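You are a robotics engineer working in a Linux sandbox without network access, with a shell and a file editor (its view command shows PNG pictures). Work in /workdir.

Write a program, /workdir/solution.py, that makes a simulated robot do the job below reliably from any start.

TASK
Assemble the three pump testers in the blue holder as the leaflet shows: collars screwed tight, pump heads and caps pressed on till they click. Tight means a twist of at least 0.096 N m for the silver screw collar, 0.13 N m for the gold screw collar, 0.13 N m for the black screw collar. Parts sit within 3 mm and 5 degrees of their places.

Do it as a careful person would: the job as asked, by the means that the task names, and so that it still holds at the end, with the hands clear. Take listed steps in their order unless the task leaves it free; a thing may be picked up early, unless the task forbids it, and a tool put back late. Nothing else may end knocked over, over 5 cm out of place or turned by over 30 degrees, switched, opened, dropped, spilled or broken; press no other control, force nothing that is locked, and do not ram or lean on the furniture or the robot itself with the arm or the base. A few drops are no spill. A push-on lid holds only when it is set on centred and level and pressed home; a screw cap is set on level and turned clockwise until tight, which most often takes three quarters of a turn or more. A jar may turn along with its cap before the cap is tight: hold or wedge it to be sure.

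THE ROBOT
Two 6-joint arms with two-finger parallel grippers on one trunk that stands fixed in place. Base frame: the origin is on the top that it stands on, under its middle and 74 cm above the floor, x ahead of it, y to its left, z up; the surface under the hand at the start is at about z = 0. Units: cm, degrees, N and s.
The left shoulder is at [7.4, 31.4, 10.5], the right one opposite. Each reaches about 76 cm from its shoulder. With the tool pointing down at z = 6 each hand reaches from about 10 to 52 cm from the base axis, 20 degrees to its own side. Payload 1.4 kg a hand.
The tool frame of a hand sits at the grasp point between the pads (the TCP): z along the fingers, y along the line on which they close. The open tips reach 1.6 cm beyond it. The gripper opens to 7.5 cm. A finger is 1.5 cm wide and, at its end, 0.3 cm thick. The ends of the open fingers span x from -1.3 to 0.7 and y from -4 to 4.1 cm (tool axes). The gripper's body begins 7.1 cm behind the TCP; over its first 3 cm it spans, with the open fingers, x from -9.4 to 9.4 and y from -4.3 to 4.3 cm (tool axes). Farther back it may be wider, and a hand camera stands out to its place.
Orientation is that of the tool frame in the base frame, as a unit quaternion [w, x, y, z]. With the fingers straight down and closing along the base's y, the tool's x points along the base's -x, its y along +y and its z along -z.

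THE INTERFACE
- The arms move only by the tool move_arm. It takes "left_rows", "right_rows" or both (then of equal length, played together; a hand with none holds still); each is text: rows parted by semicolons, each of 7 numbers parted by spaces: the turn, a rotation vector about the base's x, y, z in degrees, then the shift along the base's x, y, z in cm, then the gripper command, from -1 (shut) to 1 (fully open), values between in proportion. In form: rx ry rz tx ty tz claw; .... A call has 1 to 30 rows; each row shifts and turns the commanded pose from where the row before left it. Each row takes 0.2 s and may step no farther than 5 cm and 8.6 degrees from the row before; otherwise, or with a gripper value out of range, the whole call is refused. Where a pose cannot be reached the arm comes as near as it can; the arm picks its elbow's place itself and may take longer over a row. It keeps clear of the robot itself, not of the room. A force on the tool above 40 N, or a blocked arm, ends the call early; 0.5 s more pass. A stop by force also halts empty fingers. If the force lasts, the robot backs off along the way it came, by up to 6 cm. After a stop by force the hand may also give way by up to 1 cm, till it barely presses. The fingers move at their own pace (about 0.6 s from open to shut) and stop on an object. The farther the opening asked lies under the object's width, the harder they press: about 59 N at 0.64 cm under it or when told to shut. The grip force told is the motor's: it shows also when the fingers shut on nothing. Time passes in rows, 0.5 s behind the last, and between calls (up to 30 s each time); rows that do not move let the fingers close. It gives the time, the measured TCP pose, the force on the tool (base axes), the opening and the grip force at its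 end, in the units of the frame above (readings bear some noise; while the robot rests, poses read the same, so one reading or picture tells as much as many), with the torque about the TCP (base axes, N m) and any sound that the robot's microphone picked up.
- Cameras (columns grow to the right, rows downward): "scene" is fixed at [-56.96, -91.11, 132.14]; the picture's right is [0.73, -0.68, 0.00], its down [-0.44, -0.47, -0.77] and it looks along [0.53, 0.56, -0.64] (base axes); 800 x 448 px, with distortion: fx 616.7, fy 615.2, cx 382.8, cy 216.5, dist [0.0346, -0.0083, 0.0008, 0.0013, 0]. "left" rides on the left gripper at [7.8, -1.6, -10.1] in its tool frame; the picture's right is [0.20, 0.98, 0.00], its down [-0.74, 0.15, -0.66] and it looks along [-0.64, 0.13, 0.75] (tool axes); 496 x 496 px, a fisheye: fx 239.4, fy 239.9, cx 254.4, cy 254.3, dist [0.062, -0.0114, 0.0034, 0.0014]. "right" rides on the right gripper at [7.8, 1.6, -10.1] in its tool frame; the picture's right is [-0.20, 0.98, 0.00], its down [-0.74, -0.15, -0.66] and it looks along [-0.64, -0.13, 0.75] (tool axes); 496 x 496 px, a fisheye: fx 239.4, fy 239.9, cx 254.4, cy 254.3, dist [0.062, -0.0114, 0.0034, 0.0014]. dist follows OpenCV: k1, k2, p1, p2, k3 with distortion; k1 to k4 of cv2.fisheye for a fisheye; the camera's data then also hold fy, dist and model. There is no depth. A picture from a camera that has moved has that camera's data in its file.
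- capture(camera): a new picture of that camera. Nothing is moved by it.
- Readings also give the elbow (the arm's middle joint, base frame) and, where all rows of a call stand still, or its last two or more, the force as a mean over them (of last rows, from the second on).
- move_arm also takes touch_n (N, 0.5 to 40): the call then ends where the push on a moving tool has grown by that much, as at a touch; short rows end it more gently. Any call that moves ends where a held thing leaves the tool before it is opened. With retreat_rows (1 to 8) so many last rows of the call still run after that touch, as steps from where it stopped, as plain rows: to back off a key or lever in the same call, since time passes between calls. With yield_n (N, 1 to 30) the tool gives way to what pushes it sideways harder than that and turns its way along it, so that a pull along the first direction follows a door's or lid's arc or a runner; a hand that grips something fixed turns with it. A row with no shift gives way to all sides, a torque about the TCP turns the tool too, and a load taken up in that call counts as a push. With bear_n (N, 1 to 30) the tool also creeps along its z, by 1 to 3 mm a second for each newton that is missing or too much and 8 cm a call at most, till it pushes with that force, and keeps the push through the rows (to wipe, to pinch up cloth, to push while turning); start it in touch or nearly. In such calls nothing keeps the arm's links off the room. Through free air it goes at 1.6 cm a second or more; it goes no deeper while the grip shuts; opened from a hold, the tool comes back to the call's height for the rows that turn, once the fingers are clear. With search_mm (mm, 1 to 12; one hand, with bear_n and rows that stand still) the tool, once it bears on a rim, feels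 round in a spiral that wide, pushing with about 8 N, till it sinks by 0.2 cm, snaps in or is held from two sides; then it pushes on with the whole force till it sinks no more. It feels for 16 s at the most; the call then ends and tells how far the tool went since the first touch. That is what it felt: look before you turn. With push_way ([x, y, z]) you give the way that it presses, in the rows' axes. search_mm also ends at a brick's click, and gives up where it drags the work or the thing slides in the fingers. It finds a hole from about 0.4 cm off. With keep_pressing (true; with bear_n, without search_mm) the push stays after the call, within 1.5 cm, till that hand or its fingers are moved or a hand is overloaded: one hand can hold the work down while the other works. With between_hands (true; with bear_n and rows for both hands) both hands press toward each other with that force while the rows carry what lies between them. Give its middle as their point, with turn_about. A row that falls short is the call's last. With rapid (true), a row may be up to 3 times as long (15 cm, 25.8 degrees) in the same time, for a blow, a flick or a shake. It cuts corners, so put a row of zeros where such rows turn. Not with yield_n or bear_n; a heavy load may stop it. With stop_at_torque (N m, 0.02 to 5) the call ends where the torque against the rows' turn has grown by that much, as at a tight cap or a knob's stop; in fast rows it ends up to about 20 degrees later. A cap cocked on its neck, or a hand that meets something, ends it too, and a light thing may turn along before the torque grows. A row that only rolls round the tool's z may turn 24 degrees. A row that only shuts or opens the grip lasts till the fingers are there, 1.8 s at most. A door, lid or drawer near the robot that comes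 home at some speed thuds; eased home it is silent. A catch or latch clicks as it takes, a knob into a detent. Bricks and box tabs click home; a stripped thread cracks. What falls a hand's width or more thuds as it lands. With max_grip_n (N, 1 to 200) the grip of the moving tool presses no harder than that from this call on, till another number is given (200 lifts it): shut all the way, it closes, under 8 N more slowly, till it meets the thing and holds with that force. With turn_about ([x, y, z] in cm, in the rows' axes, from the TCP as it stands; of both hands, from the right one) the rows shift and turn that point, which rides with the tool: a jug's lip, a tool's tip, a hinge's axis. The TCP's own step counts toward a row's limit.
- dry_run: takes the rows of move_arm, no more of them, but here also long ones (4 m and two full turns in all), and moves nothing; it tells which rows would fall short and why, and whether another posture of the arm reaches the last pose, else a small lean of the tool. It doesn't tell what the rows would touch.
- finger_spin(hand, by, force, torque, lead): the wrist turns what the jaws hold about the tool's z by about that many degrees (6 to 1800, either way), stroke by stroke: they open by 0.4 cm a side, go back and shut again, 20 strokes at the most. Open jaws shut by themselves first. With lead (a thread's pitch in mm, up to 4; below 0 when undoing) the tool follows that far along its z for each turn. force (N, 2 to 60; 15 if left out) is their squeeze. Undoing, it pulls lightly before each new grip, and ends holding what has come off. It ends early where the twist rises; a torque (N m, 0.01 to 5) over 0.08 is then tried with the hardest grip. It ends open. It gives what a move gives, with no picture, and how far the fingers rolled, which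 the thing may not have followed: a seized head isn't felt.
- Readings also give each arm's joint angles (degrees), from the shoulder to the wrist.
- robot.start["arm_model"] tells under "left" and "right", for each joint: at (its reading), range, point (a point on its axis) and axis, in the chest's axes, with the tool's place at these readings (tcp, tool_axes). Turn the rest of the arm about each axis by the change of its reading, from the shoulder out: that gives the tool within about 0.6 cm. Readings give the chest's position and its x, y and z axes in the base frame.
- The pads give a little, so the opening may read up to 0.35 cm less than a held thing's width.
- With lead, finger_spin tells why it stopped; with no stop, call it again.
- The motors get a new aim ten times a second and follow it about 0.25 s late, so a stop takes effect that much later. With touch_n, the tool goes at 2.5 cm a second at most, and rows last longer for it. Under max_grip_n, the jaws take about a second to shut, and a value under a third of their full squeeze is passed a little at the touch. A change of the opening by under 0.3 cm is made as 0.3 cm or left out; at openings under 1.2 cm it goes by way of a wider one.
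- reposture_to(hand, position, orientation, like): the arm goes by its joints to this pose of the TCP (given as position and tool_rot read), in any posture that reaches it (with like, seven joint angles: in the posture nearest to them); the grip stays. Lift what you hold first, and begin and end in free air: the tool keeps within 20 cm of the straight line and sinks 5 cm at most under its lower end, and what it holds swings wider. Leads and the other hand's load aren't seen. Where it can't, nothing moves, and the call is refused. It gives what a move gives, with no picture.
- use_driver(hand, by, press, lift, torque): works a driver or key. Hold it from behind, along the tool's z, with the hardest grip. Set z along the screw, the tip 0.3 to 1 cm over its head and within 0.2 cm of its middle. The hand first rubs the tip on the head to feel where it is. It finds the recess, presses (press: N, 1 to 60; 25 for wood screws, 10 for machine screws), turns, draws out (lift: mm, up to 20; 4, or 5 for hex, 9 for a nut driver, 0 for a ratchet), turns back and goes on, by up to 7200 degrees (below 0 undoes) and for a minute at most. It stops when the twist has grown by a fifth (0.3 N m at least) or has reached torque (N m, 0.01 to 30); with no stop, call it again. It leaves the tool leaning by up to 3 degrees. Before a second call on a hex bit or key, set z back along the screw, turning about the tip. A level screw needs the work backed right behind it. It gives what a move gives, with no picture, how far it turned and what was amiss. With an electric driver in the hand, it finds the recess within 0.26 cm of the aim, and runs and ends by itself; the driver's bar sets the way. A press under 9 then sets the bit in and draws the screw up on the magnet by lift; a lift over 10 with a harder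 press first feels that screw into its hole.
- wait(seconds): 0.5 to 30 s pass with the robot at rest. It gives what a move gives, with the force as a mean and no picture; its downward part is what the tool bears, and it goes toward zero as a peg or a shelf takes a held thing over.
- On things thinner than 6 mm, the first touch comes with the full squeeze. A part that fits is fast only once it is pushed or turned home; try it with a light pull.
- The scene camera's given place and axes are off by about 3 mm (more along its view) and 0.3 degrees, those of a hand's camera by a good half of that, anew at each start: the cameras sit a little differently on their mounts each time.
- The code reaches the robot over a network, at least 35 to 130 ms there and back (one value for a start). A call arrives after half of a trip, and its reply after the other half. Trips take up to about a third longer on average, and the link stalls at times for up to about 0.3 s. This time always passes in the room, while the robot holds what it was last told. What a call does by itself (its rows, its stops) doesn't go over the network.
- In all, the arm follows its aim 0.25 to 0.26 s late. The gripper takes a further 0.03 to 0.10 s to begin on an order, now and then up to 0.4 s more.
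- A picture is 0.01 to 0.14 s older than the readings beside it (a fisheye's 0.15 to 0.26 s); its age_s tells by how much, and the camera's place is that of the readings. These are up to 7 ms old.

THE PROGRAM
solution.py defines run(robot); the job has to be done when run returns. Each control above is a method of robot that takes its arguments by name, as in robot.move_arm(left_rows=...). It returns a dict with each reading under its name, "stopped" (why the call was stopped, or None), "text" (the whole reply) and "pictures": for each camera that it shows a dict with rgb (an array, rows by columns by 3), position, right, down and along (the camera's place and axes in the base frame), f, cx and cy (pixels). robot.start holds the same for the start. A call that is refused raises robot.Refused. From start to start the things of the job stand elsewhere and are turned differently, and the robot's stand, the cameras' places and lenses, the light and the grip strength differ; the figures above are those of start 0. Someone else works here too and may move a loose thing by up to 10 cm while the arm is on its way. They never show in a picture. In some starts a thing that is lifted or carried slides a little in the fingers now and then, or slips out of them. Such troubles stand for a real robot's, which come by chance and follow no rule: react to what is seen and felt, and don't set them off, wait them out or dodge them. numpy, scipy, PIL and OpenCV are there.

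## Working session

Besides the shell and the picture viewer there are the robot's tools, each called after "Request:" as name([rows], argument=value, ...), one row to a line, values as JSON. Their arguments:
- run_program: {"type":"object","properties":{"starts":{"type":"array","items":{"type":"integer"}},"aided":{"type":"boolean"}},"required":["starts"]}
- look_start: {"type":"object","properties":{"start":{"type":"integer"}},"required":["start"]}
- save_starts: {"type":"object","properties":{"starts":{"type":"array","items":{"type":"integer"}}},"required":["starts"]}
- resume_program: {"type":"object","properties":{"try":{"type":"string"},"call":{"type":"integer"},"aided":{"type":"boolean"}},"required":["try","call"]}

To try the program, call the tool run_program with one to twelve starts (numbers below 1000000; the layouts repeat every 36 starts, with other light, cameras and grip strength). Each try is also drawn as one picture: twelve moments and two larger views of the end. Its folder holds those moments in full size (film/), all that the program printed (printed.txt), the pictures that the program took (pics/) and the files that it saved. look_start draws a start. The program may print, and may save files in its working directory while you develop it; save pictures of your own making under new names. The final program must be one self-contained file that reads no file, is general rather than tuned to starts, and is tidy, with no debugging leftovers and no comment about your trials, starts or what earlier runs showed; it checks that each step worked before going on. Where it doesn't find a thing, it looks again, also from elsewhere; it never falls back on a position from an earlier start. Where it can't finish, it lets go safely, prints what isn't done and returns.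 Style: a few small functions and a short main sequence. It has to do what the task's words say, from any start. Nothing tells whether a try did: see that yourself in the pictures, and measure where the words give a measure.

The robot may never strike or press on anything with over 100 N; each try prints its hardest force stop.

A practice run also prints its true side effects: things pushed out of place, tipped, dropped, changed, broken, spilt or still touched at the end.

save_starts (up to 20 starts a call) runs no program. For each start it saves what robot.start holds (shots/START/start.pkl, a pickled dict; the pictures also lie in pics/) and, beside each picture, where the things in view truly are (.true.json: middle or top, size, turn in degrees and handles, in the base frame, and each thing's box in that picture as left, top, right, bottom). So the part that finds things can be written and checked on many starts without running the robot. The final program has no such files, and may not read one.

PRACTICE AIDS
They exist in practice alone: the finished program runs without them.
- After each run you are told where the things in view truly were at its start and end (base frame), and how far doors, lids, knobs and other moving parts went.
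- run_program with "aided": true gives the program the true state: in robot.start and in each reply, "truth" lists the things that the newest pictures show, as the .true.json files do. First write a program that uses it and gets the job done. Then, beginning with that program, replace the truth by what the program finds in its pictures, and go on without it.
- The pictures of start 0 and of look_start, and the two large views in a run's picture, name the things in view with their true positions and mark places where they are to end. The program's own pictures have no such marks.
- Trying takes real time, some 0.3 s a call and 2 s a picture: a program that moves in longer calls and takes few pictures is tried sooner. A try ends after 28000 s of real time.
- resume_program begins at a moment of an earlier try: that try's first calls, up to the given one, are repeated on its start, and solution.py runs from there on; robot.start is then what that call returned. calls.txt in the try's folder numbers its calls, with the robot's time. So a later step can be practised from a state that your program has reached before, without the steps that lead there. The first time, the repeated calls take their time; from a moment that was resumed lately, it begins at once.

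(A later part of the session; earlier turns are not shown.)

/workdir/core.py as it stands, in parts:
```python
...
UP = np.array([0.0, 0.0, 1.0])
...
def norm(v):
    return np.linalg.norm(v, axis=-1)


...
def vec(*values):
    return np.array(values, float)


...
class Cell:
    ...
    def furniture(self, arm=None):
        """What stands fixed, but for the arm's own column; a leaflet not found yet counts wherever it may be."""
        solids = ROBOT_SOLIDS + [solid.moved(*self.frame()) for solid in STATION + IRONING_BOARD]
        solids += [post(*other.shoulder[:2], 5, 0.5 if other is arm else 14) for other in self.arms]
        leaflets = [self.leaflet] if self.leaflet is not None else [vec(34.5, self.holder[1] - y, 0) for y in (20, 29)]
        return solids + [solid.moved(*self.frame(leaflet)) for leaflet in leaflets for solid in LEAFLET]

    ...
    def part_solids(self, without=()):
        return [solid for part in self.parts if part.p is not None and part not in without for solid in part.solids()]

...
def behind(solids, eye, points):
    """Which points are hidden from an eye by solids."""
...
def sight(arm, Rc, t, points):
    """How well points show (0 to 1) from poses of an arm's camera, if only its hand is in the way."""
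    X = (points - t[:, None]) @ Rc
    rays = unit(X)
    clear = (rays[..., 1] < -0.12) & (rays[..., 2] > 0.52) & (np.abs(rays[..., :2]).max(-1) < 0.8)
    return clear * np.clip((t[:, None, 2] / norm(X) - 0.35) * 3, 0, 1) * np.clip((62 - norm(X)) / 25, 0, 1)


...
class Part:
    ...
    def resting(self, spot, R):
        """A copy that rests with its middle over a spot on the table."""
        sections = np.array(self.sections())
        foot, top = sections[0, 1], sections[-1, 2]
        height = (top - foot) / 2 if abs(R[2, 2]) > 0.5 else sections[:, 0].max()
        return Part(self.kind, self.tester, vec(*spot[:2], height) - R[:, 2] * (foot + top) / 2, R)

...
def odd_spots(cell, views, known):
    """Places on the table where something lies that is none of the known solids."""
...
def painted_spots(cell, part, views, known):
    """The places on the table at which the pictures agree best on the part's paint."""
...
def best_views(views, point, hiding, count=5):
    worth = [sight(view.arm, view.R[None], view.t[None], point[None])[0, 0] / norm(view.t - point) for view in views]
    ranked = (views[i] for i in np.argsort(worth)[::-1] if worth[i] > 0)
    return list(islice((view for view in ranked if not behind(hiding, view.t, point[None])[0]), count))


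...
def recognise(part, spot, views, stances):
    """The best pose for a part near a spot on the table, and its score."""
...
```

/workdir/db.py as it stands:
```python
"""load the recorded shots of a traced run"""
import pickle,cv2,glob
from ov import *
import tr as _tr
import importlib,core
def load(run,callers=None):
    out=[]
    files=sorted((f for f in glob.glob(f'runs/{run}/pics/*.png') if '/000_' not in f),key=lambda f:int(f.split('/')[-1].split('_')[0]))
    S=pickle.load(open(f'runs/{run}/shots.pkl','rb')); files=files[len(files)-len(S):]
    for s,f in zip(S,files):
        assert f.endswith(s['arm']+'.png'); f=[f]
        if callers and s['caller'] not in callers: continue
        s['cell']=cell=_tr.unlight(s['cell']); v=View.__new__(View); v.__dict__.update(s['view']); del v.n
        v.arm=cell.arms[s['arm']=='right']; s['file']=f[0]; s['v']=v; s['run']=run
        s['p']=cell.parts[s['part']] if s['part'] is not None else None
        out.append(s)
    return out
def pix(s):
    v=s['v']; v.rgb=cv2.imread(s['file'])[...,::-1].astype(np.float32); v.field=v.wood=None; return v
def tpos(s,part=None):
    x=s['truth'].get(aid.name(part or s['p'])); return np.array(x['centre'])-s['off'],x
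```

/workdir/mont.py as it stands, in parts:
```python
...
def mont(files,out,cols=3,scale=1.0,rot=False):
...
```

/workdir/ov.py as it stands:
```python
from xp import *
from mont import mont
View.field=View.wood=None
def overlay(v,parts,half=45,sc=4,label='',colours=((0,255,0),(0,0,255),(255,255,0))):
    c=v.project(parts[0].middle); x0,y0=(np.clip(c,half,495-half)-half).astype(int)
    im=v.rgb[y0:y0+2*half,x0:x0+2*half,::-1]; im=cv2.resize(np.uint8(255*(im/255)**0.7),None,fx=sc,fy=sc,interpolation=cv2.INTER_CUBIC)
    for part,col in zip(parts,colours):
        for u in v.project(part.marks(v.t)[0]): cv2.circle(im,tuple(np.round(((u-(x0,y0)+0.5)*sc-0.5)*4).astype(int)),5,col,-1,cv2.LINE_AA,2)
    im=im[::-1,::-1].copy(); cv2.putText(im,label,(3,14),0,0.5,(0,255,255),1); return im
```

View /workdir/v/a.png

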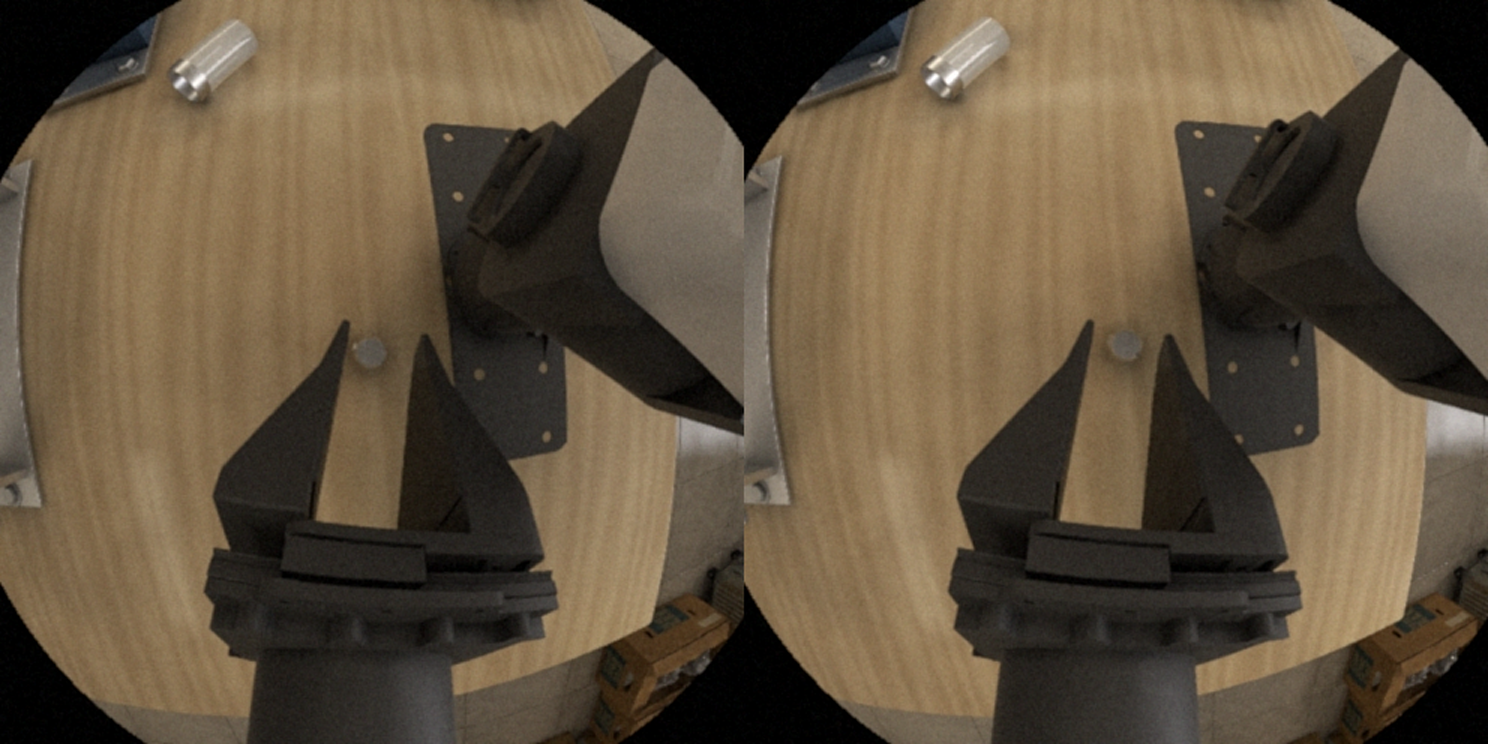

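```bash
cd /workdir; cat > q4.py <<'EOF'
import db,sys
from db import *
from core import *
np.set_printoptions(precision=2,suppress=True,linewidth=200)
S=db.load('032_start41'); cell=S[-1]['cell']; part=cell.parts[6]
spot=vec(37.0,-21.8,0)-S[-1]['off']; g=part.resting(spot,np.eye(3)); known=cell.furniture()+cell.part_solids([part])
ims=[]; views=[]
for k,s in enumerate(S):
    v=db.pix(s); views.append(v)
    q=sight(v.arm,v.R[None],v.t[None],(spot+1.3*UP)[None])[0,0]; b=behind(known,v.t,(spot+1.3*UP)[None])[0]
    if q>0 and not b: print(k,s['caller'],v.arm.name,v.t,'%.2f'%q); ims.append(overlay(v,[g],half=30,sc=4,label=str(k)))
cv2.imwrite('v/a.png',mont(ims[:18],6))
for lo,hi in((0,28),(28,len(S))):
    vs=views[lo:hi]; near=best_views(vs,spot+1.3*UP,known)
    print(lo,hi,len(near),near and recognise(part,spot,near,[np.eye(3)])[1]); 
    print(' odd',np.sort(norm(odd_spots(cell,vs,known)-spot))[:2],' painted',norm(painted_spots(cell,part,vs,known)-spot))
EOF
python3 q4.py; cat truth.py | head -30; ls cells | wc -l
```

```text
2 calibrate_arm left [21.84 -6.44 21.54] 1.00
4 calibrate_arm left [25.19  9.15 20.3 ] 0.51
13 survey left [20.89  7.48 31.55] 0.67
14 survey left [20.34 17.93 33.61] 0.26
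17 calibrate_arm right [ 26.06 -40.69  23.17] 1.00
20 calibrate_arm right [ 19.33 -16.97  24.63] 1.00
27 survey right [ 19.22 -33.75  29.17] 1.00
32 survey left [21.32 15.6  30.91] 0.37
34 survey left [22.14 24.01 29.84] 0.13
35 survey left [19.83  1.24 26.36] 0.95
37 survey left [23.16 -6.5  23.42] 1.00
41 survey right [ 25.75 -19.56  21.99] 1.00
51 survey left [28.82 21.8  34.87] 0.21
59 survey right [ 28.57 -53.4   21.67] 0.59
60 survey right [ 21.17 -27.09  26.07] 1.00
62 survey right [ 18.58 -46.93  22.78] 0.72
64 survey right [ 29.09 -31.12  17.97] 1.00
65 survey right [ 31.29 -41.97  25.88] 1.00
import json,pickle
def truth(i):
    d={}
    for c in ('scene','left','right'):
        for x in json.load(open(f'/workdir/shots/{i}/pics/000_{c}.true.json'))['things']:
            d[x['name']]=x
    return d
def start(i): return pickle.load(open(f'/workdir/shots/{i}/start.pkl','rb'))
17Traceback (most recent call last):
  File "/workdir/q4.py", line 12, in <module>
    cv2.imwrite('v/a.png',mont(ims[:18],6))
                          ~~~~^^^^^^^^^^^^
  File "/workdir/mont.py", line 13, in mont
    cv2.imwrite(out,np.vstack([np.hstack(ims[r:r+cols]) for r in range(0,len(ims),cols)]))
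    ~~~~~~~~~~~^^^^^^^^^^^^^^^^^^^^^^^^^^^^^^^^^^^^^^^^^^^^^^^^^^^^^^^^^^^^^^^^^^^^^^^^^^^
cv2.error: OpenCV(4.12.0) :-1: error: (-5:Bad argument) in function 'imwrite'
> Overload resolution failed:
>  - Expected 'filename' to be a str or path-like object
>  - Expected 'filename' to be a str or path-like object
```

View /workdir/v/a.png

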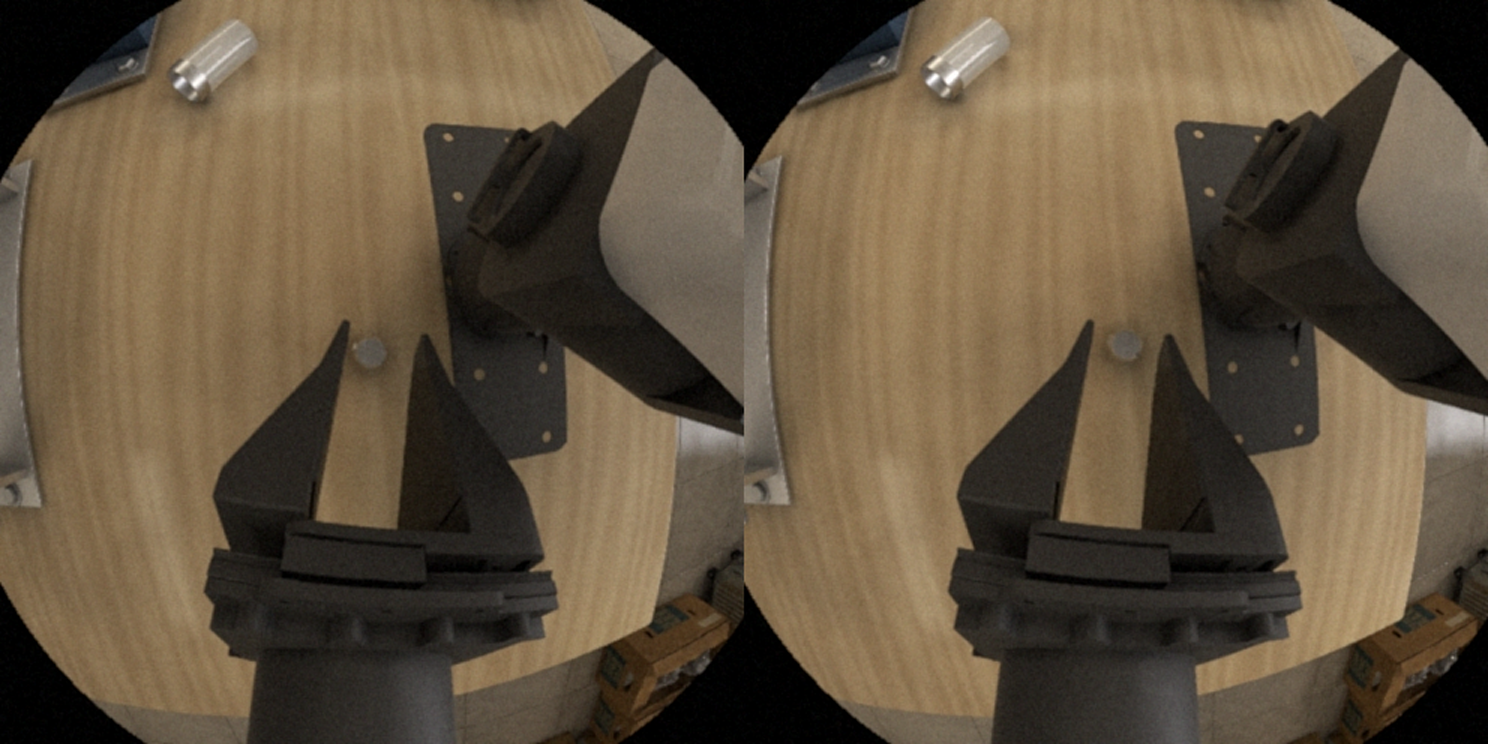

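```bash
cd /workdir; cat mont.py; sed -i "s|cv2.imwrite('v/a.png',mont(ims\[:18\],6))|mont(ims[:18],'v/b.png',6)|" q4.py; python3 q4.py | tail -6
```

```text
import cv2,sys,numpy as np
def mont(files,out,cols=3,scale=1.0,rot=False):
    ims=[]
    for f in files:
        im=cv2.imread(f) if isinstance(f,str) else f
        if rot: im=im[::-1,::-1].copy()
        im=cv2.resize(im,None,fx=scale,fy=scale,interpolation=cv2.INTER_CUBIC if scale>1 else cv2.INTER_AREA)
        if isinstance(f,str): cv2.putText(im,f.split('/')[-1][:-4],(3,14),0,0.5,(0,255,255),1)
        ims.append(im)
    h=max(i.shape[0] for i in ims);w=max(i.shape[1] for i in ims)
    ims=[cv2.copyMakeBorder(i,0,h-i.shape[0],0,w-i.shape[1],0) for i in ims]
    while len(ims)%cols: ims.append(np.zeros_like(ims[0]))
    cv2.imwrite(out,np.vstack([np.hstack(ims[r:r+cols]) for r in range(0,len(ims),cols)]))
if __name__=='__main__':
    mont(sys.argv[5:],sys.argv[1],int(sys.argv[2]),float(sys.argv[3]),sys.argv[4]=='r')
64 survey right [ 29.09 -31.12  17.97] 1.00
65 survey right [ 31.29 -41.97  25.88] 1.00
0 28 5 0.15158778814472695
 odd [1.11 5.71]  painted [18.09 27.92 29.91 24.93]
28 69 5 0.3566261733938209
 odd [0.45 6.21]  painted [16.1  46.06 18.58 49.15]
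```

View /workdir/v/b.png

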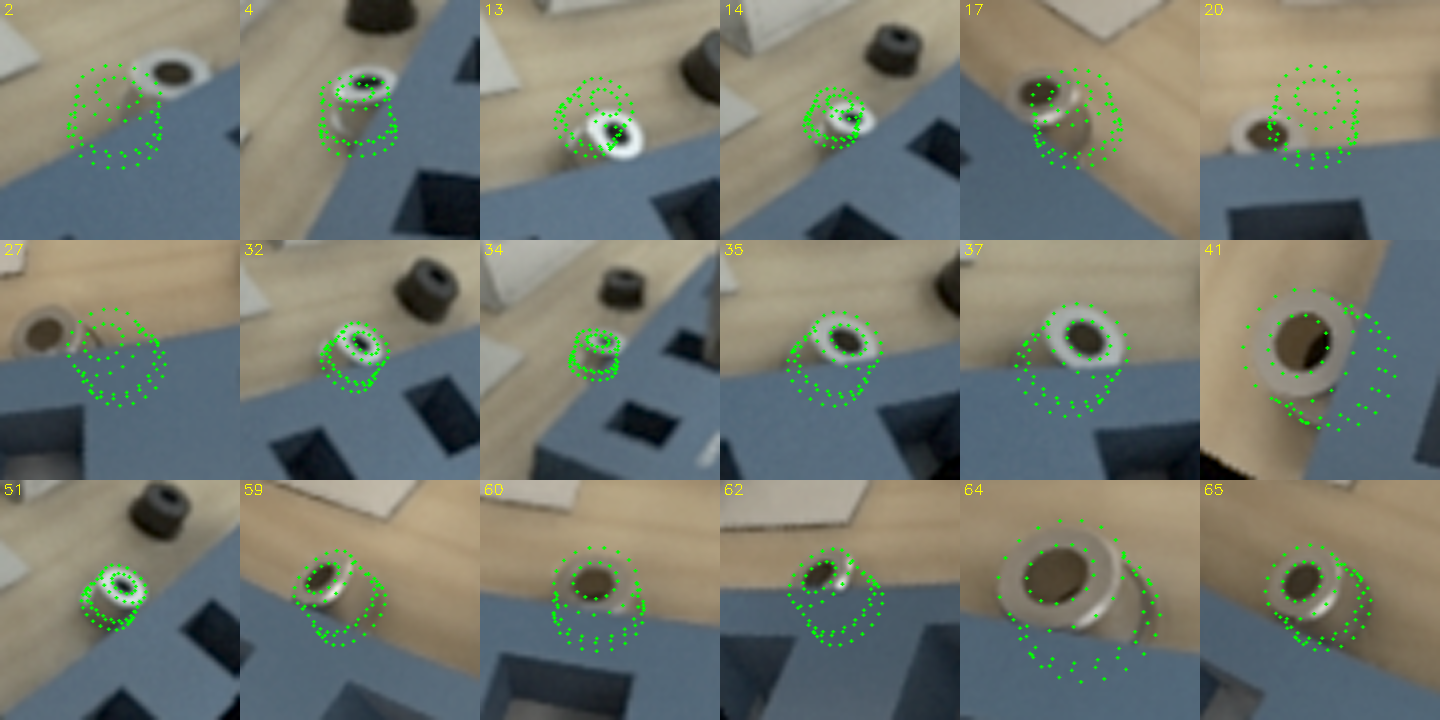

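```bash
cd /workdir; f=runs/032_start47/trace.txt; n=$(grep -n "PICK serum collar" $f | head -1 | cut -d: -f1); sed -n "$n,+140p" $f | grep -v "line \|settle peck\|lower peck" | cut -c1-170 | head -48; for s in 42 46 47 49 55 62 44 67; do echo == $s; grep -h "INSERTED" runs/032_start$s/trace.txt | awk '{if($5!="pump") printf "%s:%s/%s ", substr($5,1,2), $9, $(NF>0?0:0)~/x/?"":"" ; for(i=1;i<=NF;i++) if($i=="hops" && $5!="pump") printf "%s  ",$(i+1)} END{print ""}'; done
```

```text
[617 1025] PICK serum collar right at [ 23.   -24.17   0.9 ] grasp 0 pitch 20 spin 68 score 0.94  T-B [-0.02  0.    0.  ] tilt 0/0
[618 1028]    travel right [ 22.88 -24.45   6.4 ] miss [ 0.24 -0.14 -0.13] q [ 17.19 -27.5  138.81  58.21  76.41 -49.  ]
[620 1029] look approach right
[620 1029]   fit locate serum collar score 0.57 paint 0.67 moved [-0.06  0.19  0.  ] rot [0. 0. 0.] T-B [ 0.04 -0.19  0.  ] (along 0.16 across -0.11) tilt 0/0
[621 1032]    settle approach [ 22.82 -24.27   6.4 ] miss [ 0.22 -0.06  0.14] rot [ 0.3  -0.06  0.  ] lines 1 bias [-0.85 -0.09  0.13 -0.03 -0.37 -0.74]
[622 1035]    settle approach [ 22.82 -24.27   2.4 ] miss [0.08 0.02 0.09] rot [ 0.01 -0.25 -0.08] lines 1 bias [-0.82 -0.16  0.07 -0.04 -0.33 -0.67]
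[623 1036]    grip pick (0, 55) w 2.28 f 57.1
[625 1037] look measure_hold right
[625 1037]   fit measure_hold serum collar score 0.27 paint 0.44 moved [0.37 0.42 0.  ] rot [0. 0. 0.] T-B [-0.18 -0.44  0.2 ] (along 0.48 across -0.00) tilt 2/0
[625 1037]   HOLD serum collar held [ 0.6  -0.18  2.31] T-B [0.01 0.02 0.01] (along -0.02 across -0.00) tilt 2/0
[627 1042]    travel right [32.8   6.09 15.17] miss [-0.51  0.44 -0.47] q [ 52.38  34.61  51.31  78.61  79.31 -35.6 ]
[629 1044] look has_slid right
[629 1044]   fit has_slid serum collar score 0.49 paint 0.49 moved [-0.14  0.03  0.22] rot [ 2.2  -0.04  0.01] T-B [ 0.02 -0.08 -0.09] (along 0.08 across -0.02) tilt 3/2
[629 1044]   fit has_slid serum collar score 0.37 paint 0.50 moved [0.   0.05 0.24] rot [ 4.56 -0.08  0.02] T-B [-0.12 -0.1  -0.11] (along 0.11 across 0.12) tilt 3/5
[630 1045]    grip insert (0, 55) w 2.27 f 56.9
[632 1050]    settle gauge [32.8   6.09 14.7 ] miss [-0.24 -0.09 -0.47] rot [-0.82  0.38  0.2 ] lines 2 bias [-0.04 -0.77  1.33 -0.68 -0.03 -0.07]
[634 1051] look gauge right
[634 1051]   as_seen gauge shift [-0.05  0.12  0.13] edges 56 
[634 1051]   lean [ 1.5  -1.25]
[635 1054]    settle touch_down [34.06  6.05 14.83] miss [0.05 0.06 0.12] rot [ 0.31 -0.11 -0.11] lines 1 bias [-0.06 -0.84  1.34 -0.78 -0.07 -0.02]
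[638 1059]    lower touch_down -> 3.60 at [-0.23 -0.08  3.6 ] F [2.3 2.3 2.9] TRUE [-0.2  -1.12  4.  ] tilt 3
[640 1062]   GAUGE serum collar e -0.33 TRUE [-0.2  -0.29  4.3 ] tilt 2
[644 1070]   PECK serum collar gate 2.70 -> -1.02 True at [0.   0.02] TRUE [-0.3   0.11  1.7 ] tilt 2
[648 1078]   PECK serum collar gate 1.40 -> 0.15 False at [-0.08 -0.11] TRUE [-0.4 -0.1  1.5] tilt 3
[652 1086]   PECK serum collar gate 1.40 -> 0.17 False at [-0.24 -0.16] TRUE [-0.5 -0.1  1.6] tilt 2
[657 1096]   PECK serum collar gate 1.40 -> -0.04 False at [ 0.15 -0.11] TRUE [-0.1 -0.1  1.4] tilt 2
[661 1104]   PECK serum collar gate 1.40 -> 0.31 False at [-0.28  0.16] TRUE [-0.5   0.19  1.7 ] tilt 2
[666 1113]   PECK serum collar gate 1.40 -> 0.16 False at [-0.19 -0.32] TRUE [-0.4 -0.3  1.6] tilt 2
[671 1122]   PECK serum collar gate 1.40 -> 0.10 False at [-0.03  0.14] TRUE [-0.3   0.19  1.5 ] tilt 3
[676 1132]   PECK serum collar gate 1.40 -> 0.16 False at [-0.03 -0.15] TRUE [-0.3 -0.2  1.5] tilt 2
[679 1137]   PECK serum collar gate 1.40 -> 0.27 False at [-0.28  0.11] TRUE [-0.6  0.2  1.6] tilt 2
[683 1145]   PECK serum collar gate 1.40 -> 0.19 False at [-0.32 -0.32] TRUE [-0.6  -0.29  1.6 ] tilt 2
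[688 1155]   PECK serum collar gate 1.40 -> 0.04 False at [0.32 0.07] TRUE [0.  0.1 1.4] tilt 2
[692 1162]   PECK serum collar gate 1.40 -> 0.11 False at [ 0.24 -0.27] TRUE [-0.1 -0.2  1.5] tilt 2
[696 1169]   PECK serum collar gate 1.40 -> 0.19 False at [-0.38  0.1 ] TRUE [-0.6   0.11  1.6 ] tilt 2
[700 1177]   PECK serum collar gate 1.40 -> 0.01 False at [ 0.44 -0.09] TRUE [ 0.2 -0.1  1.4] tilt 2
[704 1184]   PECK serum collar gate 1.40 -> 0.12 False at [0.07 0.35] TRUE [-0.2  0.4  1.5] tilt 2
[709 1194]   PECK serum collar gate 1.40 -> 0.11 False at [-0.01 -0.38] TRUE [-0.3  -0.39  1.5 ] tilt 2
[714 1203]   PECK serum collar gate 1.40 -> 0.15 False at [-0.24  0.27] TRUE [-0.5  0.3  1.6] tilt 2
[719 1213]   PECK serum collar gate 1.40 -> 0.17 False at [-0.09 -0.41] TRUE [-0.4  -0.29  1.6 ] tilt 2
[724 1223]   PECK serum collar gate 1.40 -> 0.15 False at [0.03 0.33] TRUE [-0.2   0.29  1.5 ] tilt 2
[729 1232]   PECK serum collar gate 1.40 -> 0.10 False at [ 0.29 -0.51] TRUE [-0.1 -0.4  1.5] tilt 2
[734 1242]   PECK serum collar gate 1.40 -> 0.22 False at [-0.49  0.19] TRUE [-0.8   0.21  1.6 ] tilt 2
[739 1251]   PECK serum collar gate 1.40 -> 0.26 False at [-0.61 -0.1 ] TRUE [-0.8 -0.1  1.6] tilt 2
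[745 1263]   PECK serum collar gate 1.40 -> -0.71 True at [0.5  0.01] TRUE [0.2 0.1 0.7] tilt 2
[746 1264]    lower goes_in -> 0.66 at [-0.16 -0.13  0.66] F [0.7 0.3 1.7] TRUE [0.2 0.1 0.7] tilt 2
[746 1264]   INSERTED serum collar True right e -0.33 at [ 0.24 -0.11  0.33] hops 21 TRUE [0.2 0.1 0.7] tilt 2
[747 1266]    grip screw (0, np.float64(21.0)) w 2.27 f 23.8
== 42
bo:0.30/ 0  bo:0.18/ 0  bo:0.15/ 0  co:0.24/ 0  co:-0.24/ 0  co:0.25/ 2  he:-0.07/ 0  he:-0.23/ 0  he:1.50/ 1  he:2.55/ 2  he:3.23/ 3  he:0.03/ 0  ca:0.05/ 0  ca:0.00/ 4  ca:-0.18/ 9  
== 46
bo:-0.45/ 0  bo:0.14/ 0  bo:0.26/ 0  co:-0.40/ 5  co:-0.34/ 2  co:-0.08/ 2  he:-0.22/ 0  he:-0.10/ 0  he:-0.70/ 3  ca:0.23/ 8  ca:-0.16/ 0  ca:-0.03/ 0  
== 47
bo:-0.08/ 1  bo:0.09/ 2  bo:-0.13/ 0  co:-0.27/ 2  co:0.02/ 2  co:-0.33/ 21  he:-0.18/ 0  he:0.15/ 0  he:0.04/ 0  ca:0.12/ 1  ca:0.34/ 9  ca:-0.20/ 0  
== 49
bo:0.09/ 0  bo:-0.01/ 2  bo:-0.09/ 0  co:0.01/ 5  co:0.16/ 9  co:-0.21/ 2  he:-0.06/ 0  he:0.06/ 4  he:0.03/ 0  ca:0.07/ 1  ca:-0.60/ 2  ca:0.16/ 0  
== 55
bo:0.31/ 0  bo:0.18/ 0  bo:0.07/ 0  co:-0.31/ 3  co:-0.32/ 0  co:-0.28/ 0  he:-0.13/ 2  he:-0.10/ 0  he:-0.06/ 0  ca:0.04/ 0  ca:-0.57/ 0  ca:0.02/ 5  
== 62
bo:-0.22/ 0  bo:-0.67/ 0  bo:-0.25/ 0  bo:0.06/ 0  co:-0.33/ 5  co:-0.38/ 0  co:-0.18/ 0  he:-0.29/ 0  he:-0.27/ 0  
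== 44
bo:-0.25/ 0  bo:-0.15/ 2  bo:-0.36/ 4  co:0.08/ 0  co:0.12/ 5  co:-0.24/ 2  he:-0.20/ 0  he:-0.37/ 1  
== 67
bo:-0.34/ 0  bo:0.02/ 0  bo:-0.01/ 0  co:-0.04/ 5  co:0.05/ 2  co:0.42/ 0  
```

```bash
cd /workdir; f=runs/032_start42/trace.txt; n=$(grep -n "PICK cleanser head" $f | head -1 | cut -d: -f1); sed -n "$n,+150p" $f | grep -v "settle peck\|lower peck\|line feel\|line touch\|line gauge" | cut -c1-190 | head -84
```

```text
[724 1255] PICK cleanser head left at [12.5  25.78  0.8 ] grasp 0 pitch -25 spin 22 score 0.18  T-B [ 0.12 -0.6   0.  ] tilt 0/0
[725 1274]    travel left [12.85 25.93  5.92] miss [ 0.13 -0.11 -0.16] q [  1.2  -10.48 138.83  74.96 100.6  -21.4 ]
[727 1276] look approach left
[727 1276]   fit locate cleanser head score 0.80 paint 0.85 moved [ 0.18 -0.67  0.  ] rot [0. 0. 0.] T-B [-0.06  0.07  0.  ] (along 0.03 across 0.09) tilt 0/0
[728 1278]    settle approach [13.03 25.25  5.92] miss [0.14 0.01 0.07] rot [-0.34  0.55  0.03] lines 1 bias [ 0.64  0.65  0.06 -0.31 -0.19  0.39]
[733 1291]    settle approach [13.03 25.25  1.92] miss [ 0.08  0.05 -0.69] rot [ 0.34 -0.19 -0.11] lines 5 bias [ 0.34  2.5   2.4  -2.5  -1.04 -0.11]
[733 1291] Trying again: the fingers are held up on their way to the cleanser head.
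[734 1293]    line lift [12.96 25.21  7.11] f 0 miss [ 0.63 -0.41  1.17] rot [-2.24 -3.39  0.51] F [ 2.2 -1.3 -0.3] w 2.99 
[734 1293] PICK cleanser head left at [12.68 25.11  0.8 ] grasp 0 pitch -15 spin 15 score 0.31  T-B [-0.06  0.07  0.  ] tilt 0/0
[735 1307]   !! left hand out of reach, approached as far as the arm can: row 4 (row 4: the arm would meet the robot's body; short by 0.4 cm and 1.0 degrees) | stopped: None
[735 1307] Trying again: the left arm was stopped on its way: None.
[736 1308]   !! left hand out of reach, approached as far as the arm can: row 1 (row 1: the arm would meet the robot's body; short by 0.5 cm and 1.0 degrees) | stopped: None
[736 1308]    line lift [12.62 25.45  9.77] f 0 miss [0.01 0.   4.5 ] rot [ 0.   -0.02  0.  ] F [2.5 2.2 0.5] w 2.99 
[736 1308]    REGAIN lift [ 0.7  -3.07 -1.76  1.47  1.28  0.85]
[737 1309]   !! left hand out of reach, approached as far as the arm can: row 1 (row 1: the arm would meet the robot's body; short by 0.3 cm and 2.0 degrees) | stopped: None
[737 1309] PICK cleanser head left at [12.68 25.11  0.8 ] grasp 0 pitch -15 spin 15 score 0.18  T-B [-0.06  0.07  0.  ] tilt 0/0
[738 1324]    travel left [12.91 25.17  5.97] miss [ 0.12 -0.2   0.4 ] q [ -7.8  -17.7  140.8   71.89  97.7  -25.1 ]
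[740 1325] look approach left
[740 1325]   fit locate cleanser head score 0.70 paint 0.81 moved [-0.06  0.02  0.  ] rot [0. 0. 0.] T-B [0.   0.06 0.  ] (along -0.02 across 0.05) tilt 0/0
[741 1328]    settle approach [12.84 25.18  5.97] miss [-0.11 -0.1   0.29] rot [-0.51  0.54  0.01] lines 1 bias [ 0.53  2.5   1.91 -1.62 -0.51  0.2 ]
[746 1340]    settle approach [12.84 25.18  1.97] miss [ 0.22 -0.01 -0.32] rot [0.05 0.07 0.06] lines 5 bias [ 0.45  2.5   2.1  -2.5  -0.62  0.29]
[747 1342]    grip pick (0, 55) w 1.67 f 59.9
[749 1343] look measure_hold left
[749 1343]   fit measure_hold cleanser head score 0.28 paint 0.63 moved [0.24 0.13 0.  ] rot [0. 0. 0.] T-B [-0.27  0.09 -0.  ] (along 0.24 across 0.16) tilt 0/0
[749 1343]   HOLD cleanser head held [-0.7   0.06  2.14] T-B [-0.13  0.12 -0.02] (along 0.10 across 0.16) tilt 0/0
[750 1345]    line lift [12.56 25.35  6.27] f 0 miss [-0.37  0.03  0.38] rot [0.48 0.96 0.33] F [-1.  -0.4 -2.1] w 1.67 
[751 1348]    travel left [26.02  4.64 17.65] miss [-1.57 -0.11  1.2 ] q [ -35.36    7.26   90.67   79.31  103.29 -105.4 ]
[752 1350]    grip insert (0, 55) w 1.67 f 60.1
[754 1354]    settle gauge [26.02  4.64 16.95] miss [-1.08 -0.07  0.89] rot [-2.52  0.9   0.22] lines 2 bias [ 1.14  1.    2.5  -2.12  0.88  0.85]
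[756 1356] look gauge left
[756 1356]   as_seen gauge shift [ 0.22 -0.04  0.2 ] edges 61 
[756 1356]   lean [-0.38 -0.92]
[758 1361]    settle touch_down [25.61  4.61 17.15] miss [-0.95  0.05  0.16] rot [-1.23  0.93 -0.25] lines 2 bias [ 1.07 -0.    2.5  -2.25  1.88  0.92]
[762 1368]    lower touch_down -> 0.14 at [-0.08 -0.91  0.14] F [-1.3  1.1  0.3] TRUE [ 0.06 -0.39  0.8 ] tilt 3
[765 1374]    settle touch_down [25.29  4.74 17.15] miss [-0.72  0.38 -0.57] rot [0.47 1.37 0.17] lines 2 bias [ 1.07 -0.84  2.5  -2.14  2.5   0.77]
[766 1376]    lower touch_down -> 2.30 at [ 0.05 -0.86  2.3 ] F [ 2.4 -1.6  2.5] TRUE [0.16 0.07 2.9 ] tilt 2
[768 1378]   GAUGE cleanser head e 1.50 TRUE [ 0.3  -0.75  4.4 ] tilt 3
[771 1385]   PECK cleanser head gate 0.80 -> 1.58 False at [ 0.06 -0.83] TRUE [ 0.36 -0.87  4.5 ] tilt 3
[771 1385]   INSERTED cleanser head False left e 1.50 at [ 0.17 -1.08  3.88] hops 1 TRUE [ 0.36 -0.87  4.5 ] tilt 3
[772 1386]    line lift [26.7   3.94 17.65] f 0 miss [-0.64  0.2  -0.72] rot [ 0.6   1.86 -0.04] F [ 0.1  0.  -0.6] w 1.67 
[774 1394]    travel left [26.12  4.86 17.65] miss [-0.48  0.35 -0.73] q [-60.77   3.91  89.89  81.38  83.04 109.31]
[775 1396]    grip insert (0, 55) w 1.67 f 59.8
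[777 1400]    settle gauge [26.12  4.86 16.95] miss [-0.18  0.33 -0.73] rot [ 0.83 -3.19  0.25] lines 2 bias [-0.4  -2.5   2.5  -2.5   1.   -0.62]
[779 1402] look gauge left
[779 1402]   as_seen gauge shift [ 0.32  0.09 -0.02] edges 77 
[779 1402]   lean [0.5  0.06]
[781 1407]    settle touch_down [26.57  4.21 16.93] miss [ 0.06  0.41 -1.09] rot [ 1.17 -2.3   0.12] lines 2 bias [-1.4  -2.5   2.5  -2.5  -0.   -1.61]
[782 1409]    lower touch_down -> 3.35 at [-0.09  0.47  3.35] F [ 0.3  1.5 -1.4] TRUE [-0.    0.96  3.7 ] tilt 1
[784 1411]   GAUGE cleanser head e 2.55 TRUE [0.03 0.79 5.4 ] tilt 1
[787 1418]   PECK cleanser head gate 0.80 -> 2.33 False at [-0.06  0.6 ] TRUE [0.15 0.61 6.1 ] tilt 1
[787 1418]   INSERTED cleanser head False left e 2.55 at [0.15 0.64 5.68] hops 2 TRUE [0.15 0.61 6.1 ] tilt 1
[788 1419]    line lift [26.7   4.31 17.64] f 0 miss [ 0.14  0.55 -1.3 ] rot [ 0.85 -1.12  0.31] F [-1.1  2.1 -2.4] w 1.67 
[789 1421]    travel left [26.11  4.87 17.65] miss [-0.1   0.7  -1.62] q [-64.04   5.38  87.19  83.01  79.31  99.  ]
[790 1422]    grip insert (0, 55) w 1.67 f 60.7
[792 1427]    settle gauge [26.11  4.87 16.95] miss [-0.19  0.39 -1.44] rot [ 0.66  0.04 -0.2 ] lines 2 bias [-2.1  -2.5   2.5  -2.5  -2.12 -2.46]
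[794 1428] look gauge left
[794 1428]   as_seen gauge shift [0.38 0.1  0.37] edges 86 
[794 1428]   lean [ 1.09 -0.23]
[796 1433]    settle touch_down [26.73  4.37 17.32] miss [-0.2   0.42 -1.52] rot [0.59 0.2  0.01] lines 2 bias [-2.01 -2.5   2.5  -2.5  -2.21 -2.36]
[797 1436]    lower touch_down -> 4.03 at [0.11 0.52 4.03] F [0.2 0.8 0.2] TRUE [0.19 0.93 4.8 ] tilt 2
[798 1436]   !! left hand out of reach, approached as far as the arm can: row 2 (row 2: joint 4 at its end (1 is at the shoulder); short by 0.3 cm and 1.0 degrees) | stopped: None
[799 1438]   !! left hand out of reach, approached as far as the arm can: row 2 (row 2: joint 4 at its end (1 is at the shoulder); short by 0.4 cm and 2.0 degrees) | stopped: None
[799 1438]   GAUGE cleanser head e 3.23 TRUE [0.1  0.95 6.  ] tilt 2
[802 1444]   PECK cleanser head gate 0.80 -> 1.74 False at [-0.06  0.74] TRUE [0.23 0.63 6.6 ] tilt 3
[802 1444]   INSERTED cleanser head False left e 3.23 at [0.15 0.81 5.76] hops 3 TRUE [0.23 0.63 6.6 ] tilt 3
[803 1446]    line lift [26.78  4.43 17.64] f 0 miss [-0.04  0.51 -1.03] rot [ 1.61 -0.21  0.66] F [ 1.2 -1.3  1.4] w 1.67 
[803 1446]    REGAIN lift [-0.22  0.16  2.29 -0.91 -1.   -0.8 ]
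[804 1448] Trying again: the cleanser head does not go in.
[805 1450]    line lift [26.82  4.04 21.38] f 0 miss [-0.17  0.18 -0.11] rot [0.11 0.39 0.08] F [ 0.8 -0.3 -1.2] w 1.67 
[806 1453]    travel left [ 23.89 -11.99   6.25] miss [ 0.57 -0.11 -0.65] q [-76.38  33.24  77.62  64.6   78.4  104.  ]
[808 1458]    settle set_down [ 23.89 -11.99   2.85] miss [ 0.03 -0.1  -0.2 ] rot [-0.27 -0.02  0.  ] lines 2 bias [-1.63 -1.48  2.5  -2.5  -2.21 -1.77]
[813 1467]    lower set_down -> -0.52 at [ 0.08 -0.11 -0.52] F [0.3 0.6 0.5] TRUE [ -1.61  16.72 -13.  ] tilt 2
[814 1468]    push release f 0 at [ 24.   -11.85   1.82] miss [-0.03 -0.04 -0.09] rot [ 0.03 -0.   -0.05] F [ 1.2 -5.5 -0.3] w 1.67 
[815 1469]    grip release (2.87,) w 2.87 f 0.1
[816 1471]    line lift [ 23.99 -11.85   5.78] f 0 miss [-0.04 -0.19  0.1 ] rot [-0.39 -0.48 -0.03] F [-1.7  4.8 -1.8] w 2.87 
[816 1471] PICK cleanser head right at [ 23.85 -11.95   0.8 ] grasp 0 pitch 15 spin 142 score 0.99  T-B [-0.23  0.13  0.  ] tilt 0/0
[818 1480]    travel left [17.7  47.42 21.66] miss [-0.7  -0.2   0.47] q [ 54.09 -44.49 124.08  50.47  91.51  -3.5 ]
[819 1484]    travel right [ 23.72 -11.75   5.97] miss [-0.33 -0.4  -0.68] q [ 45.58  -3.98 119.12  63.1  103.81 103.9 ]
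[821 1485] look approach right
[821 1485]   fit locate cleanser head score 0.70 paint 0.10 moved [-0.31  0.11  0.  ] rot [0. 0. 0.] T-B [0.08 0.02 0.  ] (along -0.03 across 0.08) tilt 0/0
[822 1488]    settle approach [ 23.41 -11.65   5.97] miss [-0.14  0.06 -0.21] rot [-0.1  -0.56  0.21] lines 1 bias [ 0.34  0.04  0.57 -0.96  0.18 -0.1 ]
[823 1491]    settle approach [ 23.41 -11.65   1.97] miss [0.04 0.02 0.03] rot [-0.12 -0.1  -0.04] lines 1 bias [ 0.38  0.09  0.48 -0.89  0.26 -0.04]
[824 1493]    grip pick (0, 55) w 1.67 f 60.4
[826 1494] look measure_hold right
```

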